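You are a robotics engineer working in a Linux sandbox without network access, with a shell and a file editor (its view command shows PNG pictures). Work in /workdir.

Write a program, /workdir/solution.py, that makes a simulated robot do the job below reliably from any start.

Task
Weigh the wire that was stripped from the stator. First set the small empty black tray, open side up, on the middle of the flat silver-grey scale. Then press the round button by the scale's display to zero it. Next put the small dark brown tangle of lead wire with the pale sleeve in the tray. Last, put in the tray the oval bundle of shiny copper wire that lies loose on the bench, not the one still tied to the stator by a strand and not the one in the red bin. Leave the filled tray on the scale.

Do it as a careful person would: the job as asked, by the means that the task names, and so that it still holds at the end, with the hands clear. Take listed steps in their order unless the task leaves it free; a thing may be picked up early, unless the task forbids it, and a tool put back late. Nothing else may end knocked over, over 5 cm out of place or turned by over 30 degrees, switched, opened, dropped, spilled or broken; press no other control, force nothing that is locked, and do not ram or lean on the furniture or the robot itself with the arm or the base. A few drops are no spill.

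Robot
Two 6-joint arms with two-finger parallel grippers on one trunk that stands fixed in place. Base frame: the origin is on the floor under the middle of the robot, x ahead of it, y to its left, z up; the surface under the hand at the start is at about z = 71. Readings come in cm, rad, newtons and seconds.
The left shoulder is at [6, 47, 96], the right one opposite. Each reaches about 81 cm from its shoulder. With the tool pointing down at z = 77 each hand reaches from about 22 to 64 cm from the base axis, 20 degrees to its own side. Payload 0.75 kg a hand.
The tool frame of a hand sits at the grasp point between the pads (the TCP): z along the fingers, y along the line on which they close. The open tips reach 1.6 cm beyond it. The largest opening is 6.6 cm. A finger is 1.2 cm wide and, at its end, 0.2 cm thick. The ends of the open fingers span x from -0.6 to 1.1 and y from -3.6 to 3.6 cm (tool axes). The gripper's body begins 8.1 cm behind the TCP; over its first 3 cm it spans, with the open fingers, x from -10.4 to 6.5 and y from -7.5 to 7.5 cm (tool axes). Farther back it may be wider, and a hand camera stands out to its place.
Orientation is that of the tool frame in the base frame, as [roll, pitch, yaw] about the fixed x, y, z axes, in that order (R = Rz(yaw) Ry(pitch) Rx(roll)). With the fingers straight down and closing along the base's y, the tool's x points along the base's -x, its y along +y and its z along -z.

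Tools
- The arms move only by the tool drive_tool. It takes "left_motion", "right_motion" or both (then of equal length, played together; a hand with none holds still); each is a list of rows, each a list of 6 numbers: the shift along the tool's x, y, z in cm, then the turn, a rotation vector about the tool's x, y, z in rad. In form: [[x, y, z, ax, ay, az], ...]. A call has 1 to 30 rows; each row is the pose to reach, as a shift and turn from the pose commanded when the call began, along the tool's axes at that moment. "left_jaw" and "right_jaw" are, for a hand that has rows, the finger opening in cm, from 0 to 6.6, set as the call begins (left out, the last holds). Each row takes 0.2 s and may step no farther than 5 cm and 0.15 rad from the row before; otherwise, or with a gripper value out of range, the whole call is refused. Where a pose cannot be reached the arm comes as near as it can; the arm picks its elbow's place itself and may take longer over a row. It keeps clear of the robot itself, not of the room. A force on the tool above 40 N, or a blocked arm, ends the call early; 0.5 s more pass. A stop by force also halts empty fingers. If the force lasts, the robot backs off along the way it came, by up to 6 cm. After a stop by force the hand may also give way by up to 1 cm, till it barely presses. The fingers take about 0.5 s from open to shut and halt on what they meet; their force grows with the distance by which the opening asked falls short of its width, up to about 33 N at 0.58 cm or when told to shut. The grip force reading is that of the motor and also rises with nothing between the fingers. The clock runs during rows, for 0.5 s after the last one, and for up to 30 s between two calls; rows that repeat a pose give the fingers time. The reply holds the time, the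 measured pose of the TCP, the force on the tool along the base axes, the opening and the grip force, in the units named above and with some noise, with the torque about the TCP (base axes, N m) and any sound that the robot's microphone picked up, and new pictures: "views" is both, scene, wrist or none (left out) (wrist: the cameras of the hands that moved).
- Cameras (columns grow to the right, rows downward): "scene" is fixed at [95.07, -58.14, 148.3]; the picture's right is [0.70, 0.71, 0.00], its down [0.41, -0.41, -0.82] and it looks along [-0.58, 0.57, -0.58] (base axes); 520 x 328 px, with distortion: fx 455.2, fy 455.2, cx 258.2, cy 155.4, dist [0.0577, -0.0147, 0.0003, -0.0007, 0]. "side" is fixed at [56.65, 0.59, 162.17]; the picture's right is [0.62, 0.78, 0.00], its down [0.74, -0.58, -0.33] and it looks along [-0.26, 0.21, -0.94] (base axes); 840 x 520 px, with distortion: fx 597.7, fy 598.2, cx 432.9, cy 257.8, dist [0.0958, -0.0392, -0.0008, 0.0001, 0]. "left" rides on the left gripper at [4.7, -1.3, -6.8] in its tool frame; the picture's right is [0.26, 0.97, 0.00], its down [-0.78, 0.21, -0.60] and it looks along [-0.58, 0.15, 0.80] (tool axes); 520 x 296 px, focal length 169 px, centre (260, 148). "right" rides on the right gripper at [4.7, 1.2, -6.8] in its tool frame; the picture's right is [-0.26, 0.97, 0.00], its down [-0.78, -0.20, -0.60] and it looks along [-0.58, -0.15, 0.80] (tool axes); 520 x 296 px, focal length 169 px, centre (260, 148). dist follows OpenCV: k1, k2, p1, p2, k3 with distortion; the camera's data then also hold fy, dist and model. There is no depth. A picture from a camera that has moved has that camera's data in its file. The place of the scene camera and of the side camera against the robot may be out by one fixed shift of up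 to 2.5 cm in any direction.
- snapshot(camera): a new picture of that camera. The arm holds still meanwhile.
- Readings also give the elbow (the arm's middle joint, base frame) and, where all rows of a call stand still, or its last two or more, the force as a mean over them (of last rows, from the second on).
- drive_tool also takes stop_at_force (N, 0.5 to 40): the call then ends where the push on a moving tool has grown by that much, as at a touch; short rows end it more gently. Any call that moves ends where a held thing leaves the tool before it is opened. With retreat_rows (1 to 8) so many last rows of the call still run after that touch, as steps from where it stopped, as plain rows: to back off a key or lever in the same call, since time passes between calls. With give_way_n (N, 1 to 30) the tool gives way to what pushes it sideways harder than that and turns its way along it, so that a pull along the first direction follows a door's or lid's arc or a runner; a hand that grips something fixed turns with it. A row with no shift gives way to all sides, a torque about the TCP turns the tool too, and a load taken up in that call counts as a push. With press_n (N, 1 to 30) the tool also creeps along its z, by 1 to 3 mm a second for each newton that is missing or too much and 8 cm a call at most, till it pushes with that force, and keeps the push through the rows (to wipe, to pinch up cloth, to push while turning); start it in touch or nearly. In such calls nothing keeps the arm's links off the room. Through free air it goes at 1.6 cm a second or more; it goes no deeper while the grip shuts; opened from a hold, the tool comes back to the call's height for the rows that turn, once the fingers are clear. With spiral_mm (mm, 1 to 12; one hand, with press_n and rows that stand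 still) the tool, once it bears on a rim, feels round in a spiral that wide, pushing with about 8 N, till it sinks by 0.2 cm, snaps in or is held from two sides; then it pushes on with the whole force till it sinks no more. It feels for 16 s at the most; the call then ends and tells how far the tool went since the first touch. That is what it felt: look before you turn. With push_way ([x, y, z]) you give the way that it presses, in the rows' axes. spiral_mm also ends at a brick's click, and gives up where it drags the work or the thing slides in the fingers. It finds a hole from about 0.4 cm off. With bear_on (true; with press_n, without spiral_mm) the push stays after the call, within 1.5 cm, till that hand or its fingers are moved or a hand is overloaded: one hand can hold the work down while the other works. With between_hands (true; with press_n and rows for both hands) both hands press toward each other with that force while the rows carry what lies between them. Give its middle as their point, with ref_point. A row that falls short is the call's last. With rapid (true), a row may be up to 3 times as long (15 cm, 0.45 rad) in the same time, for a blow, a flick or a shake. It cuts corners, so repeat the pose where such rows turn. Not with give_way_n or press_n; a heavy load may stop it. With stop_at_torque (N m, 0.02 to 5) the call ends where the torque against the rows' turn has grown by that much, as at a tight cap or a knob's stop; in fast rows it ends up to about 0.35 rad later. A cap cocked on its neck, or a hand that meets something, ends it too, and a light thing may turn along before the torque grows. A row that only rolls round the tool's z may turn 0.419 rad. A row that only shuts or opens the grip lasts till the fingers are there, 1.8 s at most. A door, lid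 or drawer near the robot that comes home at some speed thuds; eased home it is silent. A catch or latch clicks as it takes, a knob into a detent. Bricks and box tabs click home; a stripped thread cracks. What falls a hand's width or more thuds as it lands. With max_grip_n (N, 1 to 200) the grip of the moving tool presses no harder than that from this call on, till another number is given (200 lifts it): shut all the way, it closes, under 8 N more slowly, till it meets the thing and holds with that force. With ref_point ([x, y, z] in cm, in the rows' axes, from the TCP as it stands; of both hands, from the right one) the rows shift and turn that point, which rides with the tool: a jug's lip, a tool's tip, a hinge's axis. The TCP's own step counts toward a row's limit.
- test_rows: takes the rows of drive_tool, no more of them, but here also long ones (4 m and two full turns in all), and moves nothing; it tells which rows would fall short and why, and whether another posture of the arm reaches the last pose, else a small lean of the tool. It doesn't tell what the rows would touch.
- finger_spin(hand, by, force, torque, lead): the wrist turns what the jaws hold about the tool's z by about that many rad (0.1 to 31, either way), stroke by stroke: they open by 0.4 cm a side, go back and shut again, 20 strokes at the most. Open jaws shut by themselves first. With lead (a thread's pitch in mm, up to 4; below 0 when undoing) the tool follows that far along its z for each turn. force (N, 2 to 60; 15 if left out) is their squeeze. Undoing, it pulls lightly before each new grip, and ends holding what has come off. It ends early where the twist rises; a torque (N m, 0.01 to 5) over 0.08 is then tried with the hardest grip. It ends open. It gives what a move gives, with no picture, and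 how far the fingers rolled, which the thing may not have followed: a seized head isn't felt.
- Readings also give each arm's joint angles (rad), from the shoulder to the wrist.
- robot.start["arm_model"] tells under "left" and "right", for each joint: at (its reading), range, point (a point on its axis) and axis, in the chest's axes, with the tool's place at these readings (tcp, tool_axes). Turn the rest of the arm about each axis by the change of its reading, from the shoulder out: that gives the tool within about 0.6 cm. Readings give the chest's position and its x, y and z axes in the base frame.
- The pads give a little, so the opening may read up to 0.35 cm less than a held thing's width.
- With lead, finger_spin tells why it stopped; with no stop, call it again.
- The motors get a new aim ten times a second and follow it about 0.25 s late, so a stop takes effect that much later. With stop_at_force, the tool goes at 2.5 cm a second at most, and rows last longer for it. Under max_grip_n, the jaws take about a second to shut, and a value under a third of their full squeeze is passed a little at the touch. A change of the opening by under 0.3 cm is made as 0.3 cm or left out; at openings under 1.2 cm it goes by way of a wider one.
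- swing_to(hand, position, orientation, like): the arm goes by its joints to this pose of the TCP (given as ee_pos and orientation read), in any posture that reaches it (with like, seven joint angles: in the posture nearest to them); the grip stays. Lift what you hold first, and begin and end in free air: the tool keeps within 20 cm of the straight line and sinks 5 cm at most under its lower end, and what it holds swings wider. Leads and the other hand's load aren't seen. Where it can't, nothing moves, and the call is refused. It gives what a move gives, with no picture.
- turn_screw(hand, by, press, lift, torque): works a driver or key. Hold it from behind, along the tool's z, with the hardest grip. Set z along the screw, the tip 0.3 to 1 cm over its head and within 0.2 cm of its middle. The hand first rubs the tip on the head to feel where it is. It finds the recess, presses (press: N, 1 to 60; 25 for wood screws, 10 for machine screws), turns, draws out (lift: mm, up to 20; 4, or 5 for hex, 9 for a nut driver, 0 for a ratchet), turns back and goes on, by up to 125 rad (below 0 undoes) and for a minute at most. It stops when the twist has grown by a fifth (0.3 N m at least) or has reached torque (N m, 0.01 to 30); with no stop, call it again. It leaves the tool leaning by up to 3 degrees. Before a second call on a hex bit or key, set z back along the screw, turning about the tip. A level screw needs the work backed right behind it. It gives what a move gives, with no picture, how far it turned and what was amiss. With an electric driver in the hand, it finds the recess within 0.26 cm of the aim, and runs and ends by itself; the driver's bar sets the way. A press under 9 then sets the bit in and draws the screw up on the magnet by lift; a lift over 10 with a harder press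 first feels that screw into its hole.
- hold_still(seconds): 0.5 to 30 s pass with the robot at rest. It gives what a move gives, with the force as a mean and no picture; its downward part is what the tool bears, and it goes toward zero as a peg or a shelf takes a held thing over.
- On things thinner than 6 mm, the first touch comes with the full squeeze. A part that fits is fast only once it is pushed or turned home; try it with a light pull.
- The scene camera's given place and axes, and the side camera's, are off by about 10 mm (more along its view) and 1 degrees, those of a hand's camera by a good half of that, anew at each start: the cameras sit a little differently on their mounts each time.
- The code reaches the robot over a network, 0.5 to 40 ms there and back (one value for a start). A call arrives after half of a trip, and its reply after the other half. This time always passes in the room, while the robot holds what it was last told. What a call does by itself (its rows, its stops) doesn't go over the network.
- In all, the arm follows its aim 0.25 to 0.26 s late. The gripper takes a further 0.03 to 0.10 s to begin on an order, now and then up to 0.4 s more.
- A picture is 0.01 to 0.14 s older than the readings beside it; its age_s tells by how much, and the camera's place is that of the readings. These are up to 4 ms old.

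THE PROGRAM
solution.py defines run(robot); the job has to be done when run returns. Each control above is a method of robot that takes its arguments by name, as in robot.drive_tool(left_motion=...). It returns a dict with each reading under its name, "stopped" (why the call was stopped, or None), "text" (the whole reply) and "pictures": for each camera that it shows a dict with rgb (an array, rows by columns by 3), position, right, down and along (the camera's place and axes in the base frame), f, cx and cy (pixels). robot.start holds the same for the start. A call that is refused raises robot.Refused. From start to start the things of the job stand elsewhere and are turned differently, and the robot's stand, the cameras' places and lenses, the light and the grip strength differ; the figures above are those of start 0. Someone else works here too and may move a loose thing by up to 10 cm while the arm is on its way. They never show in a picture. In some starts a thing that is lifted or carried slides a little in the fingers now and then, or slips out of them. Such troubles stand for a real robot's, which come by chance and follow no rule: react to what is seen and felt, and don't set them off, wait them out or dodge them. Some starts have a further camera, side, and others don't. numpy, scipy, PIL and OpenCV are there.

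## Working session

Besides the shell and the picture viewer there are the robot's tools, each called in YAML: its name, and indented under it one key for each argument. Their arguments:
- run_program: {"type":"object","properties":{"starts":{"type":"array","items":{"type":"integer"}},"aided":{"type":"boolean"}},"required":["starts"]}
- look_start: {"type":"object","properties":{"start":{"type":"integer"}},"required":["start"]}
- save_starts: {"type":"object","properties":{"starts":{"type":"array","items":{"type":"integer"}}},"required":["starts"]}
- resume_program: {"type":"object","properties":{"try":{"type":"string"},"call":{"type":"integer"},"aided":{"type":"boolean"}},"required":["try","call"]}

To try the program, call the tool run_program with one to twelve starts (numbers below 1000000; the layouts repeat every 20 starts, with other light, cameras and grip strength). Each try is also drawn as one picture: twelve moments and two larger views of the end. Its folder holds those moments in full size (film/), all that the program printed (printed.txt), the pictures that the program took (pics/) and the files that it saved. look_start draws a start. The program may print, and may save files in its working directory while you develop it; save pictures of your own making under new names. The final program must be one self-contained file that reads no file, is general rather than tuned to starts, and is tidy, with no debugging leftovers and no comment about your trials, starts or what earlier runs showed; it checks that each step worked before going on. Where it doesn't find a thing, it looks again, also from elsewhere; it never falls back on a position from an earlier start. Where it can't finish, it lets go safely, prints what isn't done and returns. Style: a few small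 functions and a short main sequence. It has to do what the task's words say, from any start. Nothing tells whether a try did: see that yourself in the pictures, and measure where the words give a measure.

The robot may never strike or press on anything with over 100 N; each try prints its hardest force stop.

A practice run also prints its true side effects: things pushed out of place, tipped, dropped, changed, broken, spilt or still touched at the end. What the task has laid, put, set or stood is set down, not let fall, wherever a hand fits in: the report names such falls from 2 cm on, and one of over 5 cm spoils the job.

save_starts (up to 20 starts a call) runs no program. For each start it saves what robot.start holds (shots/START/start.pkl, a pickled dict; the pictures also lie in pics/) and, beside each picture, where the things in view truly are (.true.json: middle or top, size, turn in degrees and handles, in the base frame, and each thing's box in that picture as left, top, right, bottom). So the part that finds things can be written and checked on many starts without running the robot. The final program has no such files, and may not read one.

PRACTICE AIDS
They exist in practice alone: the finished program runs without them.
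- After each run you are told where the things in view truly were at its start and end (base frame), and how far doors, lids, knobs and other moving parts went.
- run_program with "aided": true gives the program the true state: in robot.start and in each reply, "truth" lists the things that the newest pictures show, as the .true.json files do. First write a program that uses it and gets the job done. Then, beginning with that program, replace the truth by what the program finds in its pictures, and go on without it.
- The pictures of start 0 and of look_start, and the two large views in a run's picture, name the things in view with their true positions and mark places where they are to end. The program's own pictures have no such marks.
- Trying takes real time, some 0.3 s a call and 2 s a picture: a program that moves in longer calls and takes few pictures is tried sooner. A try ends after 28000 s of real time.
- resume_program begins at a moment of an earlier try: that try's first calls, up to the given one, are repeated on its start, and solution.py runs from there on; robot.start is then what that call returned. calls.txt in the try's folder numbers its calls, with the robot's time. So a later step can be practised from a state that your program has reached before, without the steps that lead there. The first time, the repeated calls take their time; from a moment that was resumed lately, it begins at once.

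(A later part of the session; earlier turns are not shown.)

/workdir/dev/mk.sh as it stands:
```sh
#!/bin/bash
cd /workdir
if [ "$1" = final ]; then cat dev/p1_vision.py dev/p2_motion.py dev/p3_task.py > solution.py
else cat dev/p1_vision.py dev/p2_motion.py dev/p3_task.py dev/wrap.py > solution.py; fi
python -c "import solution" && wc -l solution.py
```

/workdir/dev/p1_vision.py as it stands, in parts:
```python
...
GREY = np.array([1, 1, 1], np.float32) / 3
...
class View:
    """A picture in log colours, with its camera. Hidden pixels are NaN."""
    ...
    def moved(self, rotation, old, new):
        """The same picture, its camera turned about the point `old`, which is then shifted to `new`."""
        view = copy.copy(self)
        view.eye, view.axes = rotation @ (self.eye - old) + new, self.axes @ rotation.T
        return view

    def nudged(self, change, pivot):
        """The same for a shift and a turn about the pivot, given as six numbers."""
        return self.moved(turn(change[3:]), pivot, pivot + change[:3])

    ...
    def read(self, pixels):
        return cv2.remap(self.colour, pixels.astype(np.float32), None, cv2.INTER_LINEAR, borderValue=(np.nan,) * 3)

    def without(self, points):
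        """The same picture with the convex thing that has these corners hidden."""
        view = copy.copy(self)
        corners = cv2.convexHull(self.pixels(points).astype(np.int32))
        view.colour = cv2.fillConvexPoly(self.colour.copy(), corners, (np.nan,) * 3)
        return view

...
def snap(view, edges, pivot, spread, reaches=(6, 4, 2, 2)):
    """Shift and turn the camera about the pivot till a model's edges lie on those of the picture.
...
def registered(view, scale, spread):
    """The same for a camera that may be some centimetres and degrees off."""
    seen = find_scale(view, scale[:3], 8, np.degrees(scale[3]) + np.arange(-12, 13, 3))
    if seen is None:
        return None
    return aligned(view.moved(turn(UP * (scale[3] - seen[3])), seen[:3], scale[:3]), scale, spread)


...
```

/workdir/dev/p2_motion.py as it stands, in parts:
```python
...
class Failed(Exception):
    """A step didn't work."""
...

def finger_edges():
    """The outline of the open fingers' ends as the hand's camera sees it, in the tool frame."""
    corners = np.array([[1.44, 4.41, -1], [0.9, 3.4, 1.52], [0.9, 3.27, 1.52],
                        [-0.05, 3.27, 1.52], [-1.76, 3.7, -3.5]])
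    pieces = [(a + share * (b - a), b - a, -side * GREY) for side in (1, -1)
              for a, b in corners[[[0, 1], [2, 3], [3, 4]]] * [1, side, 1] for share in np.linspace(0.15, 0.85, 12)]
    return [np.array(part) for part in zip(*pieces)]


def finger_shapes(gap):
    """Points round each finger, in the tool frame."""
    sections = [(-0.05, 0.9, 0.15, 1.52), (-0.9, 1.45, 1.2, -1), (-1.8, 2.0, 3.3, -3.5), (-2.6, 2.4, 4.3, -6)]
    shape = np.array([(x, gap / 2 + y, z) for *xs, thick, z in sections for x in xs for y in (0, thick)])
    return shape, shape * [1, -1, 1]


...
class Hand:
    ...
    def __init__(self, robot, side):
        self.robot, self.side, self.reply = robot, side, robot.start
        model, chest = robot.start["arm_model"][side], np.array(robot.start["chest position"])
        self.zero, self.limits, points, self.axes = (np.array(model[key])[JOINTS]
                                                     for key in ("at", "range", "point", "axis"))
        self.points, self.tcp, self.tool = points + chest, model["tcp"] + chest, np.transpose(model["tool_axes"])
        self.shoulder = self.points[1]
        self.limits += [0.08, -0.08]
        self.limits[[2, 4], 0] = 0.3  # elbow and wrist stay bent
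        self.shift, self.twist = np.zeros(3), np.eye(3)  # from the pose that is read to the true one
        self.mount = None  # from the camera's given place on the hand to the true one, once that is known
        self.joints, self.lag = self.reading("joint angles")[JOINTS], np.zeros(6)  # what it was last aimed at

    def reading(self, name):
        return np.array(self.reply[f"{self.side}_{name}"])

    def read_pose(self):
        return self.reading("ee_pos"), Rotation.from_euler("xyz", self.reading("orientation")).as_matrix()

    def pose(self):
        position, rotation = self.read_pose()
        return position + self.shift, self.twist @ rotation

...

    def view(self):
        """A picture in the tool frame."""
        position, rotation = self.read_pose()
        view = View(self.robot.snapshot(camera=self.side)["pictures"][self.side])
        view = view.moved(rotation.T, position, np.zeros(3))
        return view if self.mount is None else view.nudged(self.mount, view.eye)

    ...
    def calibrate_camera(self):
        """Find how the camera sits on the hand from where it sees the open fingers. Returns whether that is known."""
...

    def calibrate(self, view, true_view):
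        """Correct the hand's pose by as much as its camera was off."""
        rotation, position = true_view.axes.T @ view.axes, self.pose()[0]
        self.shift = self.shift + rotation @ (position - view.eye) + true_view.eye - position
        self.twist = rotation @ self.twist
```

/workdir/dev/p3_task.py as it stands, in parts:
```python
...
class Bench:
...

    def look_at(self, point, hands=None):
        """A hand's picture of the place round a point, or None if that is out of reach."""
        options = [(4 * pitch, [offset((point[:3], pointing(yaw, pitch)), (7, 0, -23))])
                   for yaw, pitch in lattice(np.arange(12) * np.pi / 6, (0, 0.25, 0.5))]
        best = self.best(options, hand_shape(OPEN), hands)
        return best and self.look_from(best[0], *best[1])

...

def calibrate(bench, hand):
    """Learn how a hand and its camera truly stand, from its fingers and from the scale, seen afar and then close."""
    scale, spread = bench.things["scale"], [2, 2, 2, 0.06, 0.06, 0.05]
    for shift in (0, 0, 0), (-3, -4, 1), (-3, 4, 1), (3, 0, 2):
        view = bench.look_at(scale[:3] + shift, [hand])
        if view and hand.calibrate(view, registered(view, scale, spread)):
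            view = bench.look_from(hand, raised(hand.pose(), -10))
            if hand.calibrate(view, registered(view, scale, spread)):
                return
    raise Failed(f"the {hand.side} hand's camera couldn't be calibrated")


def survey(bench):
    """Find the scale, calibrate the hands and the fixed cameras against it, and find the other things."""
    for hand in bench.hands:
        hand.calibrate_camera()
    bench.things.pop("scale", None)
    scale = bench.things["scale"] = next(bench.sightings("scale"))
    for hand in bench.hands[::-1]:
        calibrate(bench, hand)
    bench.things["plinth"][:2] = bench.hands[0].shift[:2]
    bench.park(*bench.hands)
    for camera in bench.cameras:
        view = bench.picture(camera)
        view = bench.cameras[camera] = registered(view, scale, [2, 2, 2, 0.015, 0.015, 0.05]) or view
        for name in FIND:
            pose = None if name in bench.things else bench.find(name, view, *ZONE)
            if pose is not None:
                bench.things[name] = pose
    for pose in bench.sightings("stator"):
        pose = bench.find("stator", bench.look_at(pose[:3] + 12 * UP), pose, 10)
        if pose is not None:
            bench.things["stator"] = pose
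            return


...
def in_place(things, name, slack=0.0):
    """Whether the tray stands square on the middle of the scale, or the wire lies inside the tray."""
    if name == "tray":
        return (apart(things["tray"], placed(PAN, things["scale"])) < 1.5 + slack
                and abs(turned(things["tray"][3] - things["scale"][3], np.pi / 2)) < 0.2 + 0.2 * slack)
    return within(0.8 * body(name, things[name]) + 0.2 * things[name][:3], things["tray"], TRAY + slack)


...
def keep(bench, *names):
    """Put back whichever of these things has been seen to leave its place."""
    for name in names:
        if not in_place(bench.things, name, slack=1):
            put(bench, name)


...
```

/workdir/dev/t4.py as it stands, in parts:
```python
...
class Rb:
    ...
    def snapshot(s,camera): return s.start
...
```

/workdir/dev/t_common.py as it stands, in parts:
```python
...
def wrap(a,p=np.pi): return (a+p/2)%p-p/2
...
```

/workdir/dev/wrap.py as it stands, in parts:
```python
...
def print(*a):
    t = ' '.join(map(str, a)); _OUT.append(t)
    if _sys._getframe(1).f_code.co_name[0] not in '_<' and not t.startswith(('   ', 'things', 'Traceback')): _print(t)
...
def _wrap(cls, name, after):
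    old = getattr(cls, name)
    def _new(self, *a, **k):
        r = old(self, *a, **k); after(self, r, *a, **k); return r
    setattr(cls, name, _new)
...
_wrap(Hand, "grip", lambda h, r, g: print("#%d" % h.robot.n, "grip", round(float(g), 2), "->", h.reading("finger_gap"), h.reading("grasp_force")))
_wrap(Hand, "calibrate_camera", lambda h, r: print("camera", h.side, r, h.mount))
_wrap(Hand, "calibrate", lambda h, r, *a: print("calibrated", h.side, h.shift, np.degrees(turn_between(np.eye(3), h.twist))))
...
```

```bash
cd /workdir; python - <<'E'
s=open('dev/p2_motion.py').read()
a=s.index('    def view(self):'); b=s.index('    def calibrate(self')
s=s[:a]+'''    def view(self, picture):
        """The hand's picture in the tool frame."""
        position, rotation = self.read_pose()
        view = View(picture).moved(rotation.T, position, np.zeros(3))
        if self.mount is None:
            self.mount = camera_mount(view)
        return view if self.mount is None else view.nudged(self.mount, view.eye)

    def look(self):
        """A new picture in the scale's frame, without the fingers."""
        view = self.view(self.robot.snapshot(camera=self.side)["pictures"][self.side])
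        for finger in finger_shapes(self.reading("finger_gap")):
            view = view.without(np.vstack([finger + shift for shift in 0.25 * np.vstack([np.eye(3), -np.eye(3)])]))
        position, rotation = self.pose()
        return view.moved(rotation, np.zeros(3), position)

'''+s[b:]
a=s.index('def finger_edges'); b=s.index('def finger_shapes')
s=s[:a]+'''def camera_mount(view):
    """How far a hand's camera sits off its given place, from where it sees the ends of the open fingers, or None."""
    corners = np.array([[1.44, 4.41, -1], [0.9, 3.4, 1.52], [0.9, 3.27, 1.52],
                        [-0.05, 3.27, 1.52], [-1.76, 3.7, -3.5]])
    pieces = [(a + share * (b - a), b - a, -side * GREY) for side in (1, -1)
              for a, b in corners[[[0, 1], [2, 3], [3, 4]]] * [1, side, 1] for share in np.linspace(0.15, 0.85, 12)]
    edges, spread = [np.array(part) for part in zip(*pieces)], [0.6, 0.6, 0.6, 0.008, 0.008, 0.008]
    fits = [snap(view, edges, view.eye, spread, (first, 12, 6, 3, 2)) for first in (12, 20, 30)]
    change, share = max(fits, key=lambda fit: fit[1])
    return change if share > 0.85 else None


'''+s[b:]
s=s.replace('''np.zeros(6)  # what it was last aimed at
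''','''np.zeros(6)  # what it was last aimed at
        self.view(robot.start["pictures"][side])
''')
open('dev/p2_motion.py','w').write(s)
s=open('dev/p3_task.py').read()
a=s.index('def calibrate(bench'); b=s.index('def survey')
s=s[:a]+'''def calibrate(bench, hand):
    """Learn how a hand truly stands from pictures of the scale, one from afar and one from close by."""
    scale = bench.things["scale"]
    for shift in (0, 0, 0), (-3, -4, 1), (-3, 4, 1), (3, 0, 2):
        for distance in 23, 13:
            view = bench.look_at(scale[:3] + shift, [hand], distance)
            true_view = view and registered(view, scale, [2, 2, 2, 0.06, 0.06, 0.05])
            if true_view is None or hand.mount is None:
                break
            hand.calibrate(view, true_view)
        else:
            return
    raise Failed(f"the {hand.side} hand's camera couldn't be calibrated")


'''+s[b:]
s=s.replace('''    for hand in bench.hands:
        hand.calibrate_camera()
''','')
s=s.replace("def look_at(self, point, hands=None):","def look_at(self, point, hands=None, distance=23):").replace("(7, 0, -23))])","(7, 0, -distance))])")
s=s.replace("if not in_place(bench.things, name, slack=1):","if not in_place(bench.things, name, slack=0.8):")
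open('dev/p3_task.py','w').write(s)
s=open('dev/wrap.py').read()
s=s.replace('''_wrap(Hand, "calibrate_camera", lambda h, r: print("camera", h.side, r, h.mount))''','''_wrap(Hand, "__init__", lambda h, r, *a: print("camera", h.side, h.mount))''')
open('dev/wrap.py','w').write(s)
E
./dev/mk.sh; cat dev/ev.py; cat dev/dry.py
```

```text
975 solution.py
import sys,glob,re
for d in sorted(sum([glob.glob(f'runs/{a}*') for a in sys.argv[1:]],[])):
    try: L=open(d+'/out.txt').read().split('\n')
    except OSError: continue
    out=[];tm=0;errs=[]
    for l in L:
        w=l.split()
        if l.startswith('find') and l.endswith('None'):
            if not (w[2].endswith('inspect') and w[1]!='tray'): out.append(w[1]+'@'+w[2].split('/')[-1]+'=None')
        elif l.startswith('find') and w[2].endswith('sightings') and w[1]!='scale': out.append(w[1]+'@sight')
        elif 'STOP' in l and 'None HEARD click' not in l: out.append(l.strip()[:50]+'..'+l[-14:])
        elif l.startswith('camera') and 'False' in l: out.append(l[:18])
        elif l.startswith('plan'): out.append('P'+w[1][:3]+(w[2][0] if len(w)>2 else ''))
        elif l.startswith('#') and len(w)>3 and w[3].endswith('touch') and 'tare' not in l:
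            e=[float(x) for x in re.search(r'err \[([^]]*)',l).group(1).split()]
            if max(map(abs,e))>.8: out.append(f"{w[0]}{w[3].split('/')[-2]}err{e}")
        elif not re.match(r'#|find|plan|camera|calibrated|things|   |$',l): out.append(l[:110])
    print(d[5:],'|',' ; '.join(out))
# offline planning check with true poses
import sys; sys.path.insert(0,'dev')
from t_common import load,STARTS,time
import numpy as np
exec(''.join(open(f'dev/{p}.py').read() for p in('p1_vision','p2_motion','p3_task')))
class Rb:
    def __init__(s,st): s.start=st
for i in range(20):
    s,T=load(i); b=Bench(Rb(s)); b.things.update(T); out=[]
    for name in('tray','tangle','bundle'):
        t0=time.time()
        try: h,pick,place=b.plan(name)
        except Failed as e: out.append(str(e)); break
        th=b.things[name]
        rot=place[1]@pick[1].T; new=np.r_[rot@(th[:3]-pick[0])+place[0],th[3]+np.arctan2(rot[1,0],rot[0,0])]
        b.things[name]=new
        loc=(new[:3]-b.things['tray'][:3])@turn(UP*b.things['tray'][3])
        z=pick[1].T@-UP
        out.append(f"{name} {h.side[0]} pitch {np.degrees(np.arcsin(z[0])):3.0f} roll {np.degrees(np.arcsin(z[1])):3.0f} at {loc[:2].round(1)} {np.degrees(turned(new[3]-(b.things['tray'][3] if name!='tray' else 0))):3.0f} {time.time()-t0:.1f}s")
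    print(i,' | '.join(out))
```

run_program:
  starts: [477,519,586,628,649,670,691,712,733,755,776,798]
  aided: true

```text
start 477: the program ran to its end; ended at 159 s after 76 calls; force stops 0; side effects: none; picture: runs/014_start477/film.png
truly, at the start (base frame, cm): small tray middle [37.9, -23.6, 72.5], turned -110.0 degrees; scrap scale pan top [42.8, 3.0, 72.8], turned -90.0 degrees; scrap scale tare button middle [32.4, -2.5, 72.9], slid to -0.0 (shut 0.0, open 0.2); lead wire tangle middle [43.6, 34.9, 72.2], turned -67.0 degrees; finished copper bundle middle [46.0, 20.0, 73.3], turned 0.0 degrees; copper wire middle [30.7, 19.3, 77.1]; plain winding frame middle [25.0, 23.1, 79.1], turned -53.0 degrees; nearly stripped stator middle [28.3, 25.6, 79.1], turned -53.0 degrees; terminal winding frame middle [31.6, 28.1, 79.2], turned -53.0 degrees; scrap scale middle [41.0, 3.0, 71.9], turned -90.0 degrees; copper wire ball middle [17.1, 13.7, 72.8], turned -62.0 degrees; broken plastic piece middle [59.4, 18.8, 72.8], turned -80.0 degrees; spring clip middle [56.3, -19.2, 72.6], turned -60.0 degrees; broken plastic piece middle [62.6, 9.6, 72.8], turned 50.0 degrees; long bolt middle [26.6, -41.2, 71.4], turned 132.0 degrees; plywood board middle [62.6, 2.3, 71.6], turned -89.0 degrees
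truly, at the end (base frame, cm): small tray middle [42.2, 2.7, 74.3], turned -90.0 degrees; scrap scale pan top [42.8, 3.0, 72.8], turned -90.0 degrees; scrap scale tare button middle [32.4, -2.5, 72.9], slid to -0.0 (shut 0.0, open 0.2); lead wire tangle middle [45.2, 6.9, 74.4], turned 90.0 degrees; finished copper bundle middle [42.8, 1.7, 75.5], turned -178.0 degrees; terminal winding frame middle [31.6, 28.1, 79.2], turned -53.0 degrees; nearly stripped stator middle [28.3, 25.6, 79.1], turned -53.0 degrees; long bolt middle [26.6, -41.2, 71.4], turned 132.0 degrees; plain winding frame middle [25.0, 23.1, 79.1], turned -53.0 degrees; copper lead snip middle [20.1, -44.9, 71.2], turned -70.0 degrees; copper wire middle [30.7, 19.3, 77.1]; copper lead snip middle [17.1, -36.8, 71.2], turned 0.0 degrees; pliers handle middle [51.8, -56.2, 72.1], turned to 0.0 degrees (shut 0.0, open 32.0); combination pliers middle [56.5, -57.2, 72.0], turned -138.0 degrees
truly, parts that move: scrap scale tare button slides from 0 (shut) to 2 (open) mm: -0 at the start, -0 to 2 on the way, -0 at the end; pliers handle turns from 0 (shut) to 32 (open) degrees: 0 at the start, 0 to 0 on the way, 0 at the end
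Done.

start 519: the program ran to its end; ended at 183 s after 91 calls; force stops 2, the hardest at 51 N; side effects: none; picture: runs/014_start519/film.png
truly, at the start (base frame, cm): small tray middle [30.6, -21.8, 72.5], turned -164.0 degrees; scrap scale pan top [42.8, 3.0, 72.8], turned -90.0 degrees; scrap scale tare button middle [32.4, -2.5, 72.9], slid to -0.0 (shut 0.0, open 0.2); lead wire tangle middle [40.8, 41.1, 72.2], turned -88.0 degrees; finished copper bundle middle [45.2, 19.7, 73.3], turned -71.0 degrees; terminal winding frame middle [31.6, 28.1, 79.2], turned -53.0 degrees; nearly stripped stator middle [28.3, 25.6, 79.1], turned -53.0 degrees; copper wire middle [30.7, 19.3, 77.1]; plain winding frame middle [25.0, 23.1, 79.1], turned -53.0 degrees; scrap scale middle [41.0, 3.0, 71.9], turned -90.0 degrees; spring clip middle [56.3, -19.2, 72.6], turned -60.0 degrees; plywood board middle [62.6, 2.3, 71.6], turned -89.0 degrees; copper wire ball middle [17.1, 13.7, 72.8], turned -62.0 degrees; broken plastic piece middle [59.4, 18.8, 72.8], turned -80.0 degrees; broken plastic piece middle [62.6, 9.6, 72.8], turned 50.0 degrees; broken plastic piece middle [70.3, 3.4, 72.9], turned -150.0 degrees
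truly, at the end (base frame, cm): small tray middle [43.1, 3.3, 74.3], turned 90.0 degrees; scrap scale pan top [42.8, 3.0, 72.8], turned -90.0 degrees; scrap scale tare button middle [32.4, -2.5, 72.9], slid to -0.0 (shut 0.0, open 0.2); lead wire tangle middle [40.5, -1.1, 74.4], turned -133.0 degrees; finished copper bundle middle [43.1, 4.3, 75.5], turned -178.0 degrees; terminal winding frame middle [31.6, 28.1, 79.2], turned -53.0 degrees; nearly stripped stator middle [28.3, 25.6, 79.1], turned -53.0 degrees; long bolt middle [26.6, -41.2, 71.4], turned 132.0 degrees; plain winding frame middle [25.0, 23.1, 79.1], turned -53.0 degrees; copper lead snip middle [20.1, -44.9, 71.2], turned -70.0 degrees; copper wire middle [30.7, 19.3, 77.1]; copper lead snip middle [17.1, -36.8, 71.2], turned 0.0 degrees; pliers handle middle [51.8, -56.2, 72.1], turned to 0.0 degrees (shut 0.0, open 32.0); combination pliers middle [56.5, -57.2, 72.0], turned -138.0 degrees
truly, parts that move: scrap scale tare button slides from 0 (shut) to 2 (open) mm: -0 at the start, -0 to 2 on the way, -0 at the end; pliers handle turns from 0 (shut) to 32 (open) degrees: 0 at the start, 0 to 0 on the way, 0 at the end
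Trouble with 'put the tangle in the tray': stopped in row 1 (left hand): the force on the tool passed its limit at 40 N (the readings are from after the stop); the commanded pose is now the measured one
Trouble with 'put the tangle in the tray': stopped in row 1 (left hand): the force on the tool passed its limit at 51 N (the readings are from after the stop); the commanded pose is now the measured one
Done.

start 586: the program ran to its end; ended at 198 s after 107 calls; force stops 0; side effects: none; picture: runs/014_start586/film.png
truly, at the start (base frame, cm): small tray middle [37.6, -10.2, 72.5], turned 109.0 degrees; scrap scale pan top [42.8, 13.0, 72.8], turned -90.0 degrees; scrap scale tare button middle [32.4, 7.5, 72.9], slid to -0.0 (shut 0.0, open 0.2); lead wire tangle middle [45.1, 43.3, 72.2], turned 35.0 degrees; finished copper bundle middle [44.3, 28.6, 73.3], turned 119.0 degrees; terminal winding frame middle [31.6, 38.1, 79.2], turned -53.0 degrees; nearly stripped stator middle [28.3, 35.6, 79.1], turned -53.0 degrees; plain winding frame middle [25.0, 33.1, 79.1], turned -53.0 degrees; copper wire middle [30.7, 29.4, 77.1]; scrap scale middle [41.0, 13.0, 71.9], turned -90.0 degrees; copper wire ball middle [17.1, 23.7, 72.8], turned -62.0 degrees; broken plastic piece middle [59.4, 28.8, 72.8], turned -80.0 degrees; copper lead snip middle [17.1, -26.8, 71.2], turned 0.0 degrees; spring clip middle [56.3, -9.2, 72.6], turned -60.0 degrees; long bolt middle [26.6, -31.2, 71.4], turned 132.0 degrees; broken plastic piece middle [62.6, 19.6, 72.8], turned 50.0 degrees
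truly, at the end (base frame, cm): small tray middle [43.3, 12.6, 74.3], turned 89.0 degrees; scrap scale pan top [42.8, 13.0, 72.8], turned -90.0 degrees; scrap scale tare button middle [32.4, 7.5, 72.9], slid to -0.0 (shut 0.0, open 0.2); lead wire tangle middle [40.2, 9.9, 74.4], turned 47.0 degrees; finished copper bundle middle [44.7, 13.6, 75.5], turned 90.0 degrees; terminal winding frame middle [31.6, 38.1, 79.2], turned -53.0 degrees; nearly stripped stator middle [28.3, 35.6, 79.1], turned -53.0 degrees; plain winding frame middle [25.0, 33.1, 79.1], turned -53.0 degrees; copper wire middle [30.7, 29.4, 77.1]; long bolt middle [26.6, -31.2, 71.4], turned 132.0 degrees; copper lead snip middle [20.1, -34.9, 71.2], turned -70.0 degrees; pliers handle middle [51.9, -46.2, 72.1], turned to 0.0 degrees (shut 0.0, open 32.0); combination pliers middle [56.5, -47.2, 72.0], turned -138.0 degrees; copper bin middle [27.0, -70.5, 75.2], turned -90.0 degrees; copper lead snip middle [17.1, -26.8, 71.2], turned 0.0 degrees; finished copper bundle middle [25.0, -71.0, 73.7], turned -105.0 degrees
truly, parts that move: scrap scale tare button slides from 0 (shut) to 2 (open) mm: -0 at the start, -0 to 2 on the way, -0 at the end; pliers handle turns from 0 (shut) to 32 (open) degrees: 0 at the start, 0 to 0 on the way, 0 at the end
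Trouble with 'set the tray on the scale': the grip missed the tray
Trouble with 'set the tray on the scale': the tray isn't seen at its place
Done.

start 628: the program ran to its end; ended at 151 s after 80 calls; force stops 0; side effects: none; picture: runs/014_start628/film.png
truly, at the start (base frame, cm): small tray middle [37.3, -14.2, 72.5], turned -120.0 degrees; scrap scale pan top [42.8, 8.0, 72.8], turned -90.0 degrees; scrap scale tare button middle [32.4, 2.5, 72.9], slid to -0.0 (shut 0.0, open 0.2); lead wire tangle middle [41.0, 44.3, 72.2], turned 77.0 degrees; finished copper bundle middle [42.7, 27.4, 73.3], turned -76.0 degrees; terminal winding frame middle [31.6, 33.1, 79.2], turned -53.0 degrees; nearly stripped stator middle [28.3, 30.6, 79.1], turned -53.0 degrees; plain winding frame middle [25.0, 28.1, 79.1], turned -53.0 degrees; copper wire middle [30.7, 24.3, 77.1]; scrap scale middle [41.0, 8.0, 71.9], turned -90.0 degrees; broken plastic piece middle [59.4, 23.8, 72.8], turned -80.0 degrees; copper wire ball middle [17.1, 18.7, 72.8], turned -62.0 degrees; broken plastic piece middle [67.2, 36.6, 72.6], turned -70.0 degrees; broken plastic piece middle [66.4, 26.1, 72.7], turned 110.0 degrees; spring clip middle [56.3, -14.2, 72.6], turned -60.0 degrees; broken plastic piece middle [62.6, 14.6, 72.8], turned 50.0 degrees
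truly, at the end (base frame, cm): small tray middle [43.2, 7.7, 74.3], turned -90.0 degrees; scrap scale pan top [42.8, 8.0, 72.8], turned -90.0 degrees; scrap scale tare button middle [32.4, 2.5, 72.9], slid to -0.0 (shut 0.0, open 0.2); lead wire tangle middle [40.7, 11.3, 74.4], turned -44.0 degrees; finished copper bundle middle [44.1, 5.8, 75.5], turned 2.0 degrees; terminal winding frame middle [31.6, 33.1, 79.2], turned -53.0 degrees; nearly stripped stator middle [28.3, 30.6, 79.1], turned -53.0 degrees; plain winding frame middle [25.0, 28.1, 79.1], turned -53.0 degrees; copper wire middle [30.7, 24.3, 77.1]; long bolt middle [26.6, -36.2, 71.4], turned 132.0 degrees; copper lead snip middle [20.1, -39.9, 71.2], turned -70.0 degrees; pliers handle middle [51.8, -51.2, 72.1], turned to 0.0 degrees (shut 0.0, open 32.0); copper lead snip middle [17.1, -31.8, 71.2], turned 0.0 degrees; combination pliers middle [56.5, -52.2, 72.0], turned -138.0 degrees; copper wire ball middle [17.1, 18.7, 72.8], turned -62.0 degrees; copper bin middle [27.0, -75.5, 75.2], turned -90.0 degrees
truly, parts that move: scrap scale tare button slides from 0 (shut) to 2 (open) mm: -0 at the start, -0 to 2 on the way, -0 at the end; pliers handle turns from 0 (shut) to 32 (open) degrees: 0 at the start, 0 to 0 on the way, 0 at the end
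Done.

start 649: the program ran to its end; ended at 166 s after 75 calls; force stops 0; side effects: none; picture: runs/014_start649/film.png
truly, at the start (base frame, cm): small tray middle [35.8, -14.5, 72.5], turned 156.0 degrees; scrap scale pan top [47.8, 8.0, 72.8], turned -90.0 degrees; scrap scale tare button middle [37.4, 2.5, 72.9], slid to -0.0 (shut 0.0, open 0.2); lead wire tangle middle [43.2, 45.2, 72.2], turned -42.0 degrees; finished copper bundle middle [51.0, 25.0, 73.3], turned 0.0 degrees; terminal winding frame middle [36.6, 33.1, 79.2], turned -53.0 degrees; nearly stripped stator middle [33.3, 30.6, 79.1], turned -53.0 degrees; plain winding frame middle [30.0, 28.1, 79.1], turned -53.0 degrees; copper wire middle [35.7, 24.4, 77.1]; scrap scale middle [46.0, 8.0, 71.9], turned -90.0 degrees; broken plastic piece middle [64.4, 23.8, 72.8], turned -80.0 degrees; copper wire ball middle [22.1, 18.7, 72.8], turned -62.0 degrees; spring clip middle [61.3, -14.2, 72.6], turned -60.0 degrees; broken plastic piece middle [72.2, 36.6, 72.6], turned -70.0 degrees; broken plastic piece middle [71.4, 26.1, 72.7], turned 110.0 degrees; connector housing middle [74.5, 46.0, 73.5], turned -86.0 degrees
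truly, at the end (base frame, cm): small tray middle [48.0, 8.7, 74.3], turned 90.0 degrees; scrap scale pan top [47.8, 8.0, 72.8], turned -90.0 degrees; scrap scale tare button middle [37.4, 2.5, 72.9], slid to -0.0 (shut 0.0, open 0.2); lead wire tangle middle [50.8, 12.6, 74.4], turned 90.0 degrees; finished copper bundle middle [48.9, 6.5, 75.5], turned 180.0 degrees; terminal winding frame middle [36.6, 33.1, 79.2], turned -53.0 degrees; nearly stripped stator middle [33.3, 30.6, 79.1], turned -53.0 degrees; plain winding frame middle [30.0, 28.1, 79.1], turned -53.0 degrees; long bolt middle [31.6, -36.2, 71.4], turned 132.0 degrees; copper wire middle [35.7, 24.4, 77.1]; copper lead snip middle [25.1, -39.9, 71.2], turned -70.0 degrees; copper lead snip middle [22.1, -31.8, 71.2], turned 0.0 degrees; pliers handle middle [56.9, -51.2, 72.1], turned to 0.0 degrees (shut 0.0, open 32.0); copper wire ball middle [22.1, 18.7, 72.8], turned -62.0 degrees; copper bin middle [32.0, -75.5, 75.2], turned -90.0 degrees; combination pliers middle [61.5, -52.2, 72.0], turned -138.0 degrees
truly, parts that move: scrap scale tare button slides from 0 (shut) to 2 (open) mm: -0 at the start, -0 to 2 on the way, -0 at the end; pliers handle turns from 0 (shut) to 32 (open) degrees: 0 at the start, 0 to 0 on the way, 0 at the end
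Done.

start 670: the program ran to its end; ended at 175 s after 82 calls; force stops 0; side effects: none; picture: runs/014_start670/film.png
truly, at the start (base frame, cm): small tray middle [38.0, -23.5, 72.5], turned -120.0 degrees; scrap scale pan top [42.8, -2.0, 72.8], turned -90.0 degrees; scrap scale tare button middle [32.4, -7.5, 72.9], slid to -0.0 (shut 0.0, open 0.2); lead wire tangle middle [43.7, 35.8, 72.2], turned -141.0 degrees; finished copper bundle middle [44.6, 17.1, 73.3], turned -88.0 degrees; terminal winding frame middle [31.6, 23.1, 79.2], turned -53.0 degrees; copper wire middle [30.7, 14.4, 77.1]; nearly stripped stator middle [28.3, 20.6, 79.1], turned -53.0 degrees; plain winding frame middle [25.0, 18.1, 79.1], turned -53.0 degrees; scrap scale middle [41.0, -2.0, 71.9], turned -90.0 degrees; broken plastic piece middle [59.4, 13.8, 72.8], turned -80.0 degrees; copper wire ball middle [17.1, 8.7, 72.8], turned -62.0 degrees; broken plastic piece middle [62.6, 4.6, 72.8], turned 50.0 degrees; broken plastic piece middle [66.4, 16.1, 72.7], turned 110.0 degrees; spring clip middle [56.3, -24.2, 72.6], turned -60.0 degrees; plywood board middle [62.6, -2.7, 71.6], turned -89.0 degrees
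truly, at the end (base frame, cm): small tray middle [42.8, -1.8, 74.3], turned -91.0 degrees; scrap scale pan top [42.8, -2.0, 72.8], turned -90.0 degrees; scrap scale tare button middle [32.4, -7.5, 72.9], slid to -0.0 (shut 0.0, open 0.2); lead wire tangle middle [46.2, 1.0, 74.4], turned -91.0 degrees; finished copper bundle middle [42.3, -4.2, 75.5], turned -2.0 degrees; long bolt middle [26.6, -46.2, 71.4], turned 132.0 degrees; terminal winding frame middle [31.6, 23.1, 79.2], turned -53.0 degrees; nearly stripped stator middle [28.3, 20.6, 79.1], turned -53.0 degrees; plain winding frame middle [25.0, 18.1, 79.1], turned -53.0 degrees; pliers handle middle [51.9, -61.2, 72.1], turned to 0.0 degrees (shut 0.0, open 32.0); copper wire middle [30.7, 14.4, 77.1]; combination pliers middle [56.5, -62.2, 72.0], turned -138.0 degrees; spring clip middle [56.3, -24.2, 72.6], turned -60.0 degrees
truly, parts that move: scrap scale tare button slides from 0 (shut) to 2 (open) mm: -0 at the start, -0 to 2 on the way, -0 at the end; pliers handle turns from 0 (shut) to 32 (open) degrees: 0 at the start, 0 to 0 on the way, 0 at the end
Done.

start 691: the program ran to its end; ended at 151 s after 75 calls; force stops 0; side effects: none; picture: runs/014_start691/film.png
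truly, at the start (base frame, cm): small tray middle [41.5, -12.7, 72.5], turned -79.0 degrees; scrap scale pan top [42.8, 8.0, 72.8], turned -90.0 degrees; scrap scale tare button middle [32.4, 2.5, 72.9], slid to -0.0 (shut 0.0, open 0.2); lead wire tangle middle [46.1, 43.7, 72.2], turned -147.0 degrees; finished copper bundle middle [44.7, 26.2, 73.3], turned -64.0 degrees; terminal winding frame middle [31.6, 33.1, 79.2], turned -53.0 degrees; nearly stripped stator middle [28.3, 30.6, 79.1], turned -53.0 degrees; copper wire middle [30.7, 24.3, 77.1]; plain winding frame middle [25.0, 28.1, 79.1], turned -53.0 degrees; scrap scale middle [41.0, 8.0, 71.9], turned -90.0 degrees; broken plastic piece middle [59.4, 23.8, 72.8], turned -80.0 degrees; broken plastic piece middle [66.4, 26.1, 72.7], turned 110.0 degrees; broken plastic piece middle [67.2, 36.6, 72.6], turned -70.0 degrees; copper wire ball middle [17.1, 18.7, 72.8], turned -62.0 degrees; broken plastic piece middle [62.6, 14.6, 72.8], turned 50.0 degrees; broken plastic piece middle [68.9, 20.0, 72.9], turned -10.0 degrees
truly, at the end (base frame, cm): small tray middle [42.8, 7.6, 74.3], turned -90.0 degrees; scrap scale pan top [42.8, 8.0, 72.8], turned -90.0 degrees; scrap scale tare button middle [32.4, 2.5, 72.9], slid to -0.0 (shut 0.0, open 0.2); lead wire tangle middle [38.9, 3.0, 74.4], turned -121.0 degrees; finished copper bundle middle [43.5, 6.8, 75.5], turned 92.0 degrees; terminal winding frame middle [31.6, 33.1, 79.2], turned -53.0 degrees; nearly stripped stator middle [28.3, 30.6, 79.1], turned -53.0 degrees; plain winding frame middle [25.0, 28.1, 79.1], turned -53.0 degrees; copper wire middle [30.7, 24.3, 77.1]; long bolt middle [26.6, -36.2, 71.4], turned 132.0 degrees; copper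 lead snip middle [20.1, -39.9, 71.2], turned -70.0 degrees; pliers handle middle [51.8, -51.2, 72.1], turned to 0.0 degrees (shut 0.0, open 32.0); combination pliers middle [56.5, -52.2, 72.0], turned -138.0 degrees; copper wire ball middle [17.1, 18.7, 72.8], turned -62.0 degrees; copper bin middle [27.0, -75.5, 75.2], turned -90.0 degrees; finished copper bundle middle [25.0, -76.0, 73.7], turned -105.0 degrees
truly, parts that move: scrap scale tare button slides from 0 (shut) to 2 (open) mm: -0 at the start, -0 to 2 on the way, -0 at the end; pliers handle turns from 0 (shut) to 32 (open) degrees: 0 at the start, 0 to 0 on the way, 0 at the end
Done.

start 712: the program ran to its end; ended at 171 s after 79 calls; force stops 0; side effects: none; picture: runs/014_start712/film.png
truly, at the start (base frame, cm): small tray middle [44.6, -17.7, 72.5], turned -128.0 degrees; scrap scale pan top [47.8, 3.0, 72.8], turned -90.0 degrees; scrap scale tare button middle [37.4, -2.5, 72.9], slid to -0.0 (shut 0.0, open 0.2); lead wire tangle middle [46.0, 31.4, 72.2], turned -80.0 degrees; finished copper bundle middle [49.6, 20.1, 73.3], turned 87.0 degrees; copper wire middle [35.7, 19.3, 77.1]; terminal winding frame middle [36.6, 28.1, 79.2], turned -53.0 degrees; nearly stripped stator middle [33.3, 25.6, 79.1], turned -53.0 degrees; plain winding frame middle [30.0, 23.1, 79.1], turned -53.0 degrees; scrap scale middle [46.0, 3.0, 71.9], turned -90.0 degrees; copper wire ball middle [22.1, 13.7, 72.8], turned -62.0 degrees; broken plastic piece middle [64.4, 18.8, 72.8], turned -80.0 degrees; broken plastic piece middle [67.6, 9.6, 72.8], turned 50.0 degrees; copper lead snip middle [22.1, -36.8, 71.2], turned 0.0 degrees; plywood board middle [67.6, 2.3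, 71.6], turned -89.0 degrees; broken plastic piece middle [71.4, 21.1, 72.7], turned 110.0 degrees
truly, at the end (base frame, cm): small tray middle [47.9, 2.5, 74.3], turned -91.0 degrees; scrap scale pan top [47.8, 3.0, 72.8], turned -90.0 degrees; scrap scale tare button middle [37.4, -2.6, 72.9], slid to -0.0 (shut 0.0, open 0.2); lead wire tangle middle [45.4, -1.5, 74.4], turned -4.0 degrees; finished copper bundle middle [49.2, 3.5, 75.5], turned -91.0 degrees; terminal winding frame middle [36.6, 28.1, 79.2], turned -53.0 degrees; nearly stripped stator middle [33.3, 25.6, 79.1], turned -53.0 degrees; plain winding frame middle [30.0, 23.1, 79.1], turned -53.0 degrees; long bolt middle [31.6, -41.2, 71.4], turned 132.0 degrees; copper lead snip middle [25.1, -44.9, 71.2], turned -70.0 degrees; copper lead snip middle [22.1, -36.8, 71.2], turned 0.0 degrees; copper wire middle [35.7, 19.3, 77.1]; pliers handle middle [56.8, -56.2, 72.1], turned to 0.0 degrees (shut 0.0, open 32.0); combination pliers middle [61.5, -57.2, 72.0], turned -138.0 degrees; copper wire ball middle [22.1, 13.7, 72.8], turned -62.0 degrees
truly, parts that move: scrap scale tare button slides from 0 (shut) to 2 (open) mm: -0 at the start, -0 to 2 on the way, -0 at the end; pliers handle turns from 0 (shut) to 32 (open) degrees: 0 at the start, 0 to 0 on the way, 0 at the end
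Done.

start 733: the program ran to its end; ended at 160 s after 81 calls; force stops 0; side effects: none; picture: runs/014_start733/film.png
truly, at the start (base frame, cm): small tray middle [36.8, -16.6, 72.5], turned -87.0 degrees; scrap scale pan top [42.8, 3.0, 72.8], turned -90.0 degrees; scrap scale tare button middle [32.4, -2.5, 72.9], slid to -0.0 (shut 0.0, open 0.2); lead wire tangle middle [41.9, 36.5, 72.2], turned -172.0 degrees; finished copper bundle middle [45.0, 20.8, 73.3], turned -69.0 degrees; copper wire middle [30.7, 19.3, 77.1]; plain winding frame middle [25.0, 23.1, 79.1], turned -53.0 degrees; nearly stripped stator middle [28.3, 25.6, 79.1], turned -53.0 degrees; terminal winding frame middle [31.6, 28.1, 79.2], turned -53.0 degrees; copper wire ball middle [17.1, 13.7, 72.8], turned -62.0 degrees; scrap scale middle [41.0, 3.0, 71.9], turned -90.0 degrees; spring clip middle [56.3, -19.2, 72.6], turned -60.0 degrees; broken plastic piece middle [59.4, 18.8, 72.8], turned -80.0 degrees; broken plastic piece middle [62.6, 9.6, 72.8], turned 50.0 degrees; copper lead snip middle [17.1, -36.8, 71.2], turned 0.0 degrees; long bolt middle [26.6, -41.2, 71.4], turned 132.0 degrees
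truly, at the end (base frame, cm): small tray middle [42.2, 3.2, 74.3], turned -90.0 degrees; scrap scale pan top [42.8, 3.0, 72.8], turned -90.0 degrees; scrap scale tare button middle [32.4, -2.5, 72.9], slid to -0.0 (shut 0.0, open 0.2); lead wire tangle middle [39.6, 8.1, 74.4], turned 138.0 degrees; finished copper bundle middle [43.2, 1.9, 75.5], turned 137.0 degrees; terminal winding frame middle [31.6, 28.1, 79.2], turned -53.0 degrees; nearly stripped stator middle [28.3, 25.6, 79.1], turned -53.0 degrees; plain winding frame middle [25.0, 23.1, 79.1], turned -53.0 degrees; long bolt middle [26.6, -41.2, 71.4], turned 132.0 degrees; copper lead snip middle [20.1, -44.9, 71.2], turned -70.0 degrees; copper wire middle [30.7, 19.3, 77.1]; copper lead snip middle [17.1, -36.8, 71.2], turned 0.0 degrees; pliers handle middle [51.8, -56.2, 72.1], turned to 0.0 degrees (shut 0.0, open 32.0); combination pliers middle [56.5, -57.2, 72.0], turned -138.0 degrees
truly, parts that move: scrap scale tare button slides from 0 (shut) to 2 (open) mm: -0 at the start, -0 to 2 on the way, -0 at the end; pliers handle turns from 0 (shut) to 32 (open) degrees: 0 at the start, 0 to 0 on the way, 0 at the end
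Done.

start 755: the program ran to its end; ended at 167 s after 84 calls; force stops 0; side effects: none; picture: runs/014_start755/film.png
truly, at the start (base frame, cm): small tray middle [36.7, -16.0, 72.5], turned -101.0 degrees; scrap scale pan top [47.8, 8.0, 72.8], turned -90.0 degrees; scrap scale tare button middle [37.4, 2.5, 72.9], slid to -0.0 (shut 0.0, open 0.2); lead wire tangle middle [50.3, 37.6, 72.2], turned -92.0 degrees; finished copper bundle middle [51.0, 25.0, 73.3], turned 0.0 degrees; plain winding frame middle [30.0, 28.1, 79.1], turned -53.0 degrees; nearly stripped stator middle [33.3, 30.6, 79.1], turned -53.0 degrees; terminal winding frame middle [36.6, 33.1, 79.2], turned -53.0 degrees; copper wire middle [35.7, 24.4, 77.1]; scrap scale middle [46.0, 8.0, 71.9], turned -90.0 degrees; copper wire ball middle [22.1, 18.7, 72.8], turned -62.0 degrees; copper lead snip middle [22.1, -31.8, 71.2], turned 0.0 degrees; long bolt middle [31.6, -36.2, 71.4], turned 132.0 degrees; broken plastic piece middle [64.4, 23.8, 72.8], turned -80.0 degrees; spring clip middle [61.3, -14.2, 72.6], turned -60.0 degrees; copper lead snip middle [25.1, -39.9, 71.2], turned -70.0 degrees
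truly, at the end (base frame, cm): small tray middle [48.0, 8.0, 74.3], turned -90.0 degrees; scrap scale pan top [47.8, 8.0, 72.8], turned -90.0 degrees; scrap scale tare button middle [37.4, 2.5, 72.9], slid to -0.0 (shut 0.0, open 0.2); lead wire tangle middle [45.2, 11.6, 74.4], turned 132.0 degrees; finished copper bundle middle [47.6, 5.9, 75.5], turned 45.0 degrees; terminal winding frame middle [36.6, 33.1, 79.2], turned -53.0 degrees; nearly stripped stator middle [33.3, 30.6, 79.1], turned -53.0 degrees; plain winding frame middle [30.0, 28.1, 79.1], turned -53.0 degrees; long bolt middle [31.6, -36.2, 71.4], turned 132.0 degrees; copper wire middle [35.7, 24.4, 77.1]; copper lead snip middle [25.1, -39.9, 71.2], turned -70.0 degrees; copper lead snip middle [22.1, -31.8, 71.2], turned 0.0 degrees; pliers handle middle [56.9, -51.2, 72.1], turned to 0.0 degrees (shut 0.0, open 32.0); copper wire ball middle [22.1, 18.7, 72.8], turned -62.0 degrees; combination pliers middle [61.5, -52.2, 72.0], turned -138.0 degrees; copper bin middle [32.0, -75.5, 75.2], turned -90.0 degrees
truly, parts that move: scrap scale tare button slides from 0 (shut) to 2 (open) mm: -0 at the start, -0 to 2 on the way, -0 at the end; pliers handle turns from 0 (shut) to 32 (open) degrees: 0 at the start, 0 to 0 on the way, 0 at the end
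Trouble with 'set the tray on the scale': stopped in row 5 (right hand): the held thing left the tool; the commanded pose is now the measured one
Done.

start 776: the program ran to its end; ended at 168 s after 76 calls; force stops 0; side effects: none; picture: runs/014_start776/film.png
truly, at the start (base frame, cm): small tray middle [31.7, -19.2, 72.5], turned 112.0 degrees; scrap scale pan top [42.8, 3.0, 72.8], turned -90.0 degrees; scrap scale tare button middle [32.4, -2.5, 72.9], slid to -0.0 (shut 0.0, open 0.2); lead wire tangle middle [45.4, 27.5, 72.2], turned 103.0 degrees; finished copper bundle middle [46.0, 20.0, 73.3], turned 0.0 degrees; terminal winding frame middle [31.6, 28.1, 79.2], turned -53.0 degrees; nearly stripped stator middle [28.3, 25.6, 79.1], turned -53.0 degrees; copper wire middle [30.7, 19.3, 77.1]; plain winding frame middle [25.0, 23.1, 79.1], turned -53.0 degrees; spring clip middle [56.3, -19.2, 72.6], turned -60.0 degrees; scrap scale middle [41.0, 3.0, 71.9], turned -90.0 degrees; copper wire ball middle [17.1, 13.7, 72.8], turned -62.0 degrees; broken plastic piece middle [59.4, 18.8, 72.8], turned -80.0 degrees; long bolt middle [26.6, -41.2, 71.4], turned 132.0 degrees; broken plastic piece middle [62.6, 9.6, 72.8], turned 50.0 degrees; copper lead snip middle [17.1, -36.8, 71.2], turned 0.0 degrees
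truly, at the end (base frame, cm): small tray middle [42.6, 3.4, 74.3], turned 91.0 degrees; scrap scale pan top [42.8, 3.0, 72.8], turned -90.0 degrees; scrap scale tare button middle [32.4, -2.5, 72.9], slid to -0.0 (shut 0.0, open 0.2); lead wire tangle middle [45.9, 8.1, 74.4], turned -89.0 degrees; finished copper bundle middle [43.0, 2.7, 75.5], turned 137.0 degrees; terminal winding frame middle [31.6, 28.1, 79.2], turned -53.0 degrees; nearly stripped stator middle [28.3, 25.6, 79.1], turned -53.0 degrees; long bolt middle [26.6, -41.2, 71.4], turned 132.0 degrees; plain winding frame middle [25.0, 23.1, 79.1], turned -53.0 degrees; copper lead snip middle [20.1, -44.9, 71.2], turned -70.0 degrees; copper wire middle [30.7, 19.3, 77.1]; copper lead snip middle [17.1, -36.8, 71.2], turned 0.0 degrees; pliers handle middle [51.8, -56.2, 72.1], turned to 0.0 degrees (shut 0.0, open 32.0); combination pliers middle [56.5, -57.2, 72.0], turned -138.0 degrees
truly, parts that move: scrap scale tare button slides from 0 (shut) to 2 (open) mm: -0 at the start, -0 to 2 on the way, -0 at the end; pliers handle turns from 0 (shut) to 32 (open) degrees: 0 at the start, 0 to 0 on the way, 0 at the end
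Done.

start 798: the program ran to its end; ended at 151 s after 74 calls; force stops 0; side effects: none; picture: runs/014_start798/film.png
truly, at the start (base frame, cm): small tray middle [35.2, -23.4, 72.5], turned -104.0 degrees; scrap scale pan top [42.8, 3.0, 72.8], turned -90.0 degrees; scrap scale tare button middle [32.4, -2.5, 72.9], slid to -0.0 (shut 0.0, open 0.2); lead wire tangle middle [45.2, 27.5, 72.2], turned 134.0 degrees; finished copper bundle middle [46.0, 20.0, 73.3], turned 0.0 degrees; terminal winding frame middle [31.6, 28.1, 79.2], turned -53.0 degrees; copper wire middle [30.7, 19.3, 77.1]; nearly stripped stator middle [28.3, 25.6, 79.1], turned -53.0 degrees; plain winding frame middle [25.0, 23.1, 79.1], turned -53.0 degrees; scrap scale middle [41.0, 3.0, 71.9], turned -90.0 degrees; broken plastic piece middle [59.4, 18.8, 72.8], turned -80.0 degrees; copper wire ball middle [17.1, 13.7, 72.8], turned -62.0 degrees; spring clip middle [56.3, -19.2, 72.6], turned -60.0 degrees; broken plastic piece middle [62.6, 9.6, 72.8], turned 50.0 degrees; broken plastic piece middle [66.4, 21.1, 72.7], turned 110.0 degrees; plywood board middle [62.6, 2.3, 71.6], turned -89.0 degrees
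truly, at the end (base frame, cm): small tray middle [42.5, 3.3, 74.3], turned -91.0 degrees; scrap scale pan top [42.8, 3.0, 72.8], turned -90.0 degrees; scrap scale tare button middle [32.4, -2.5, 72.9], slid to -0.0 (shut 0.0, open 0.2); lead wire tangle middle [46.2, 7.7, 74.4], turned -1.0 degrees; finished copper bundle middle [42.8, 2.3, 75.5], turned 45.0 degrees; terminal winding frame middle [31.6, 28.1, 79.2], turned -53.0 degrees; nearly stripped stator middle [28.3, 25.6, 79.1], turned -53.0 degrees; long bolt middle [26.6, -41.2, 71.4], turned 132.0 degrees; plain winding frame middle [25.0, 23.1, 79.1], turned -53.0 degrees; copper lead snip middle [20.1, -44.9, 71.2], turned -70.0 degrees; copper wire middle [30.7, 19.3, 77.1]; copper lead snip middle [17.1, -36.8, 71.2], turned 0.0 degrees; pliers handle middle [51.8, -56.2, 72.1], turned to 0.0 degrees (shut 0.0, open 32.0); combination pliers middle [56.5, -57.2, 72.0], turned -138.0 degrees
truly, parts that move: scrap scale tare button slides from 0 (shut) to 2 (open) mm: -0 at the start, -0 to 2 on the way, -0 at the end; pliers handle turns from 0 (shut) to 32 (open) degrees: 0 at the start, 0 to 0 on the way, 0 at the end
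Done.
```

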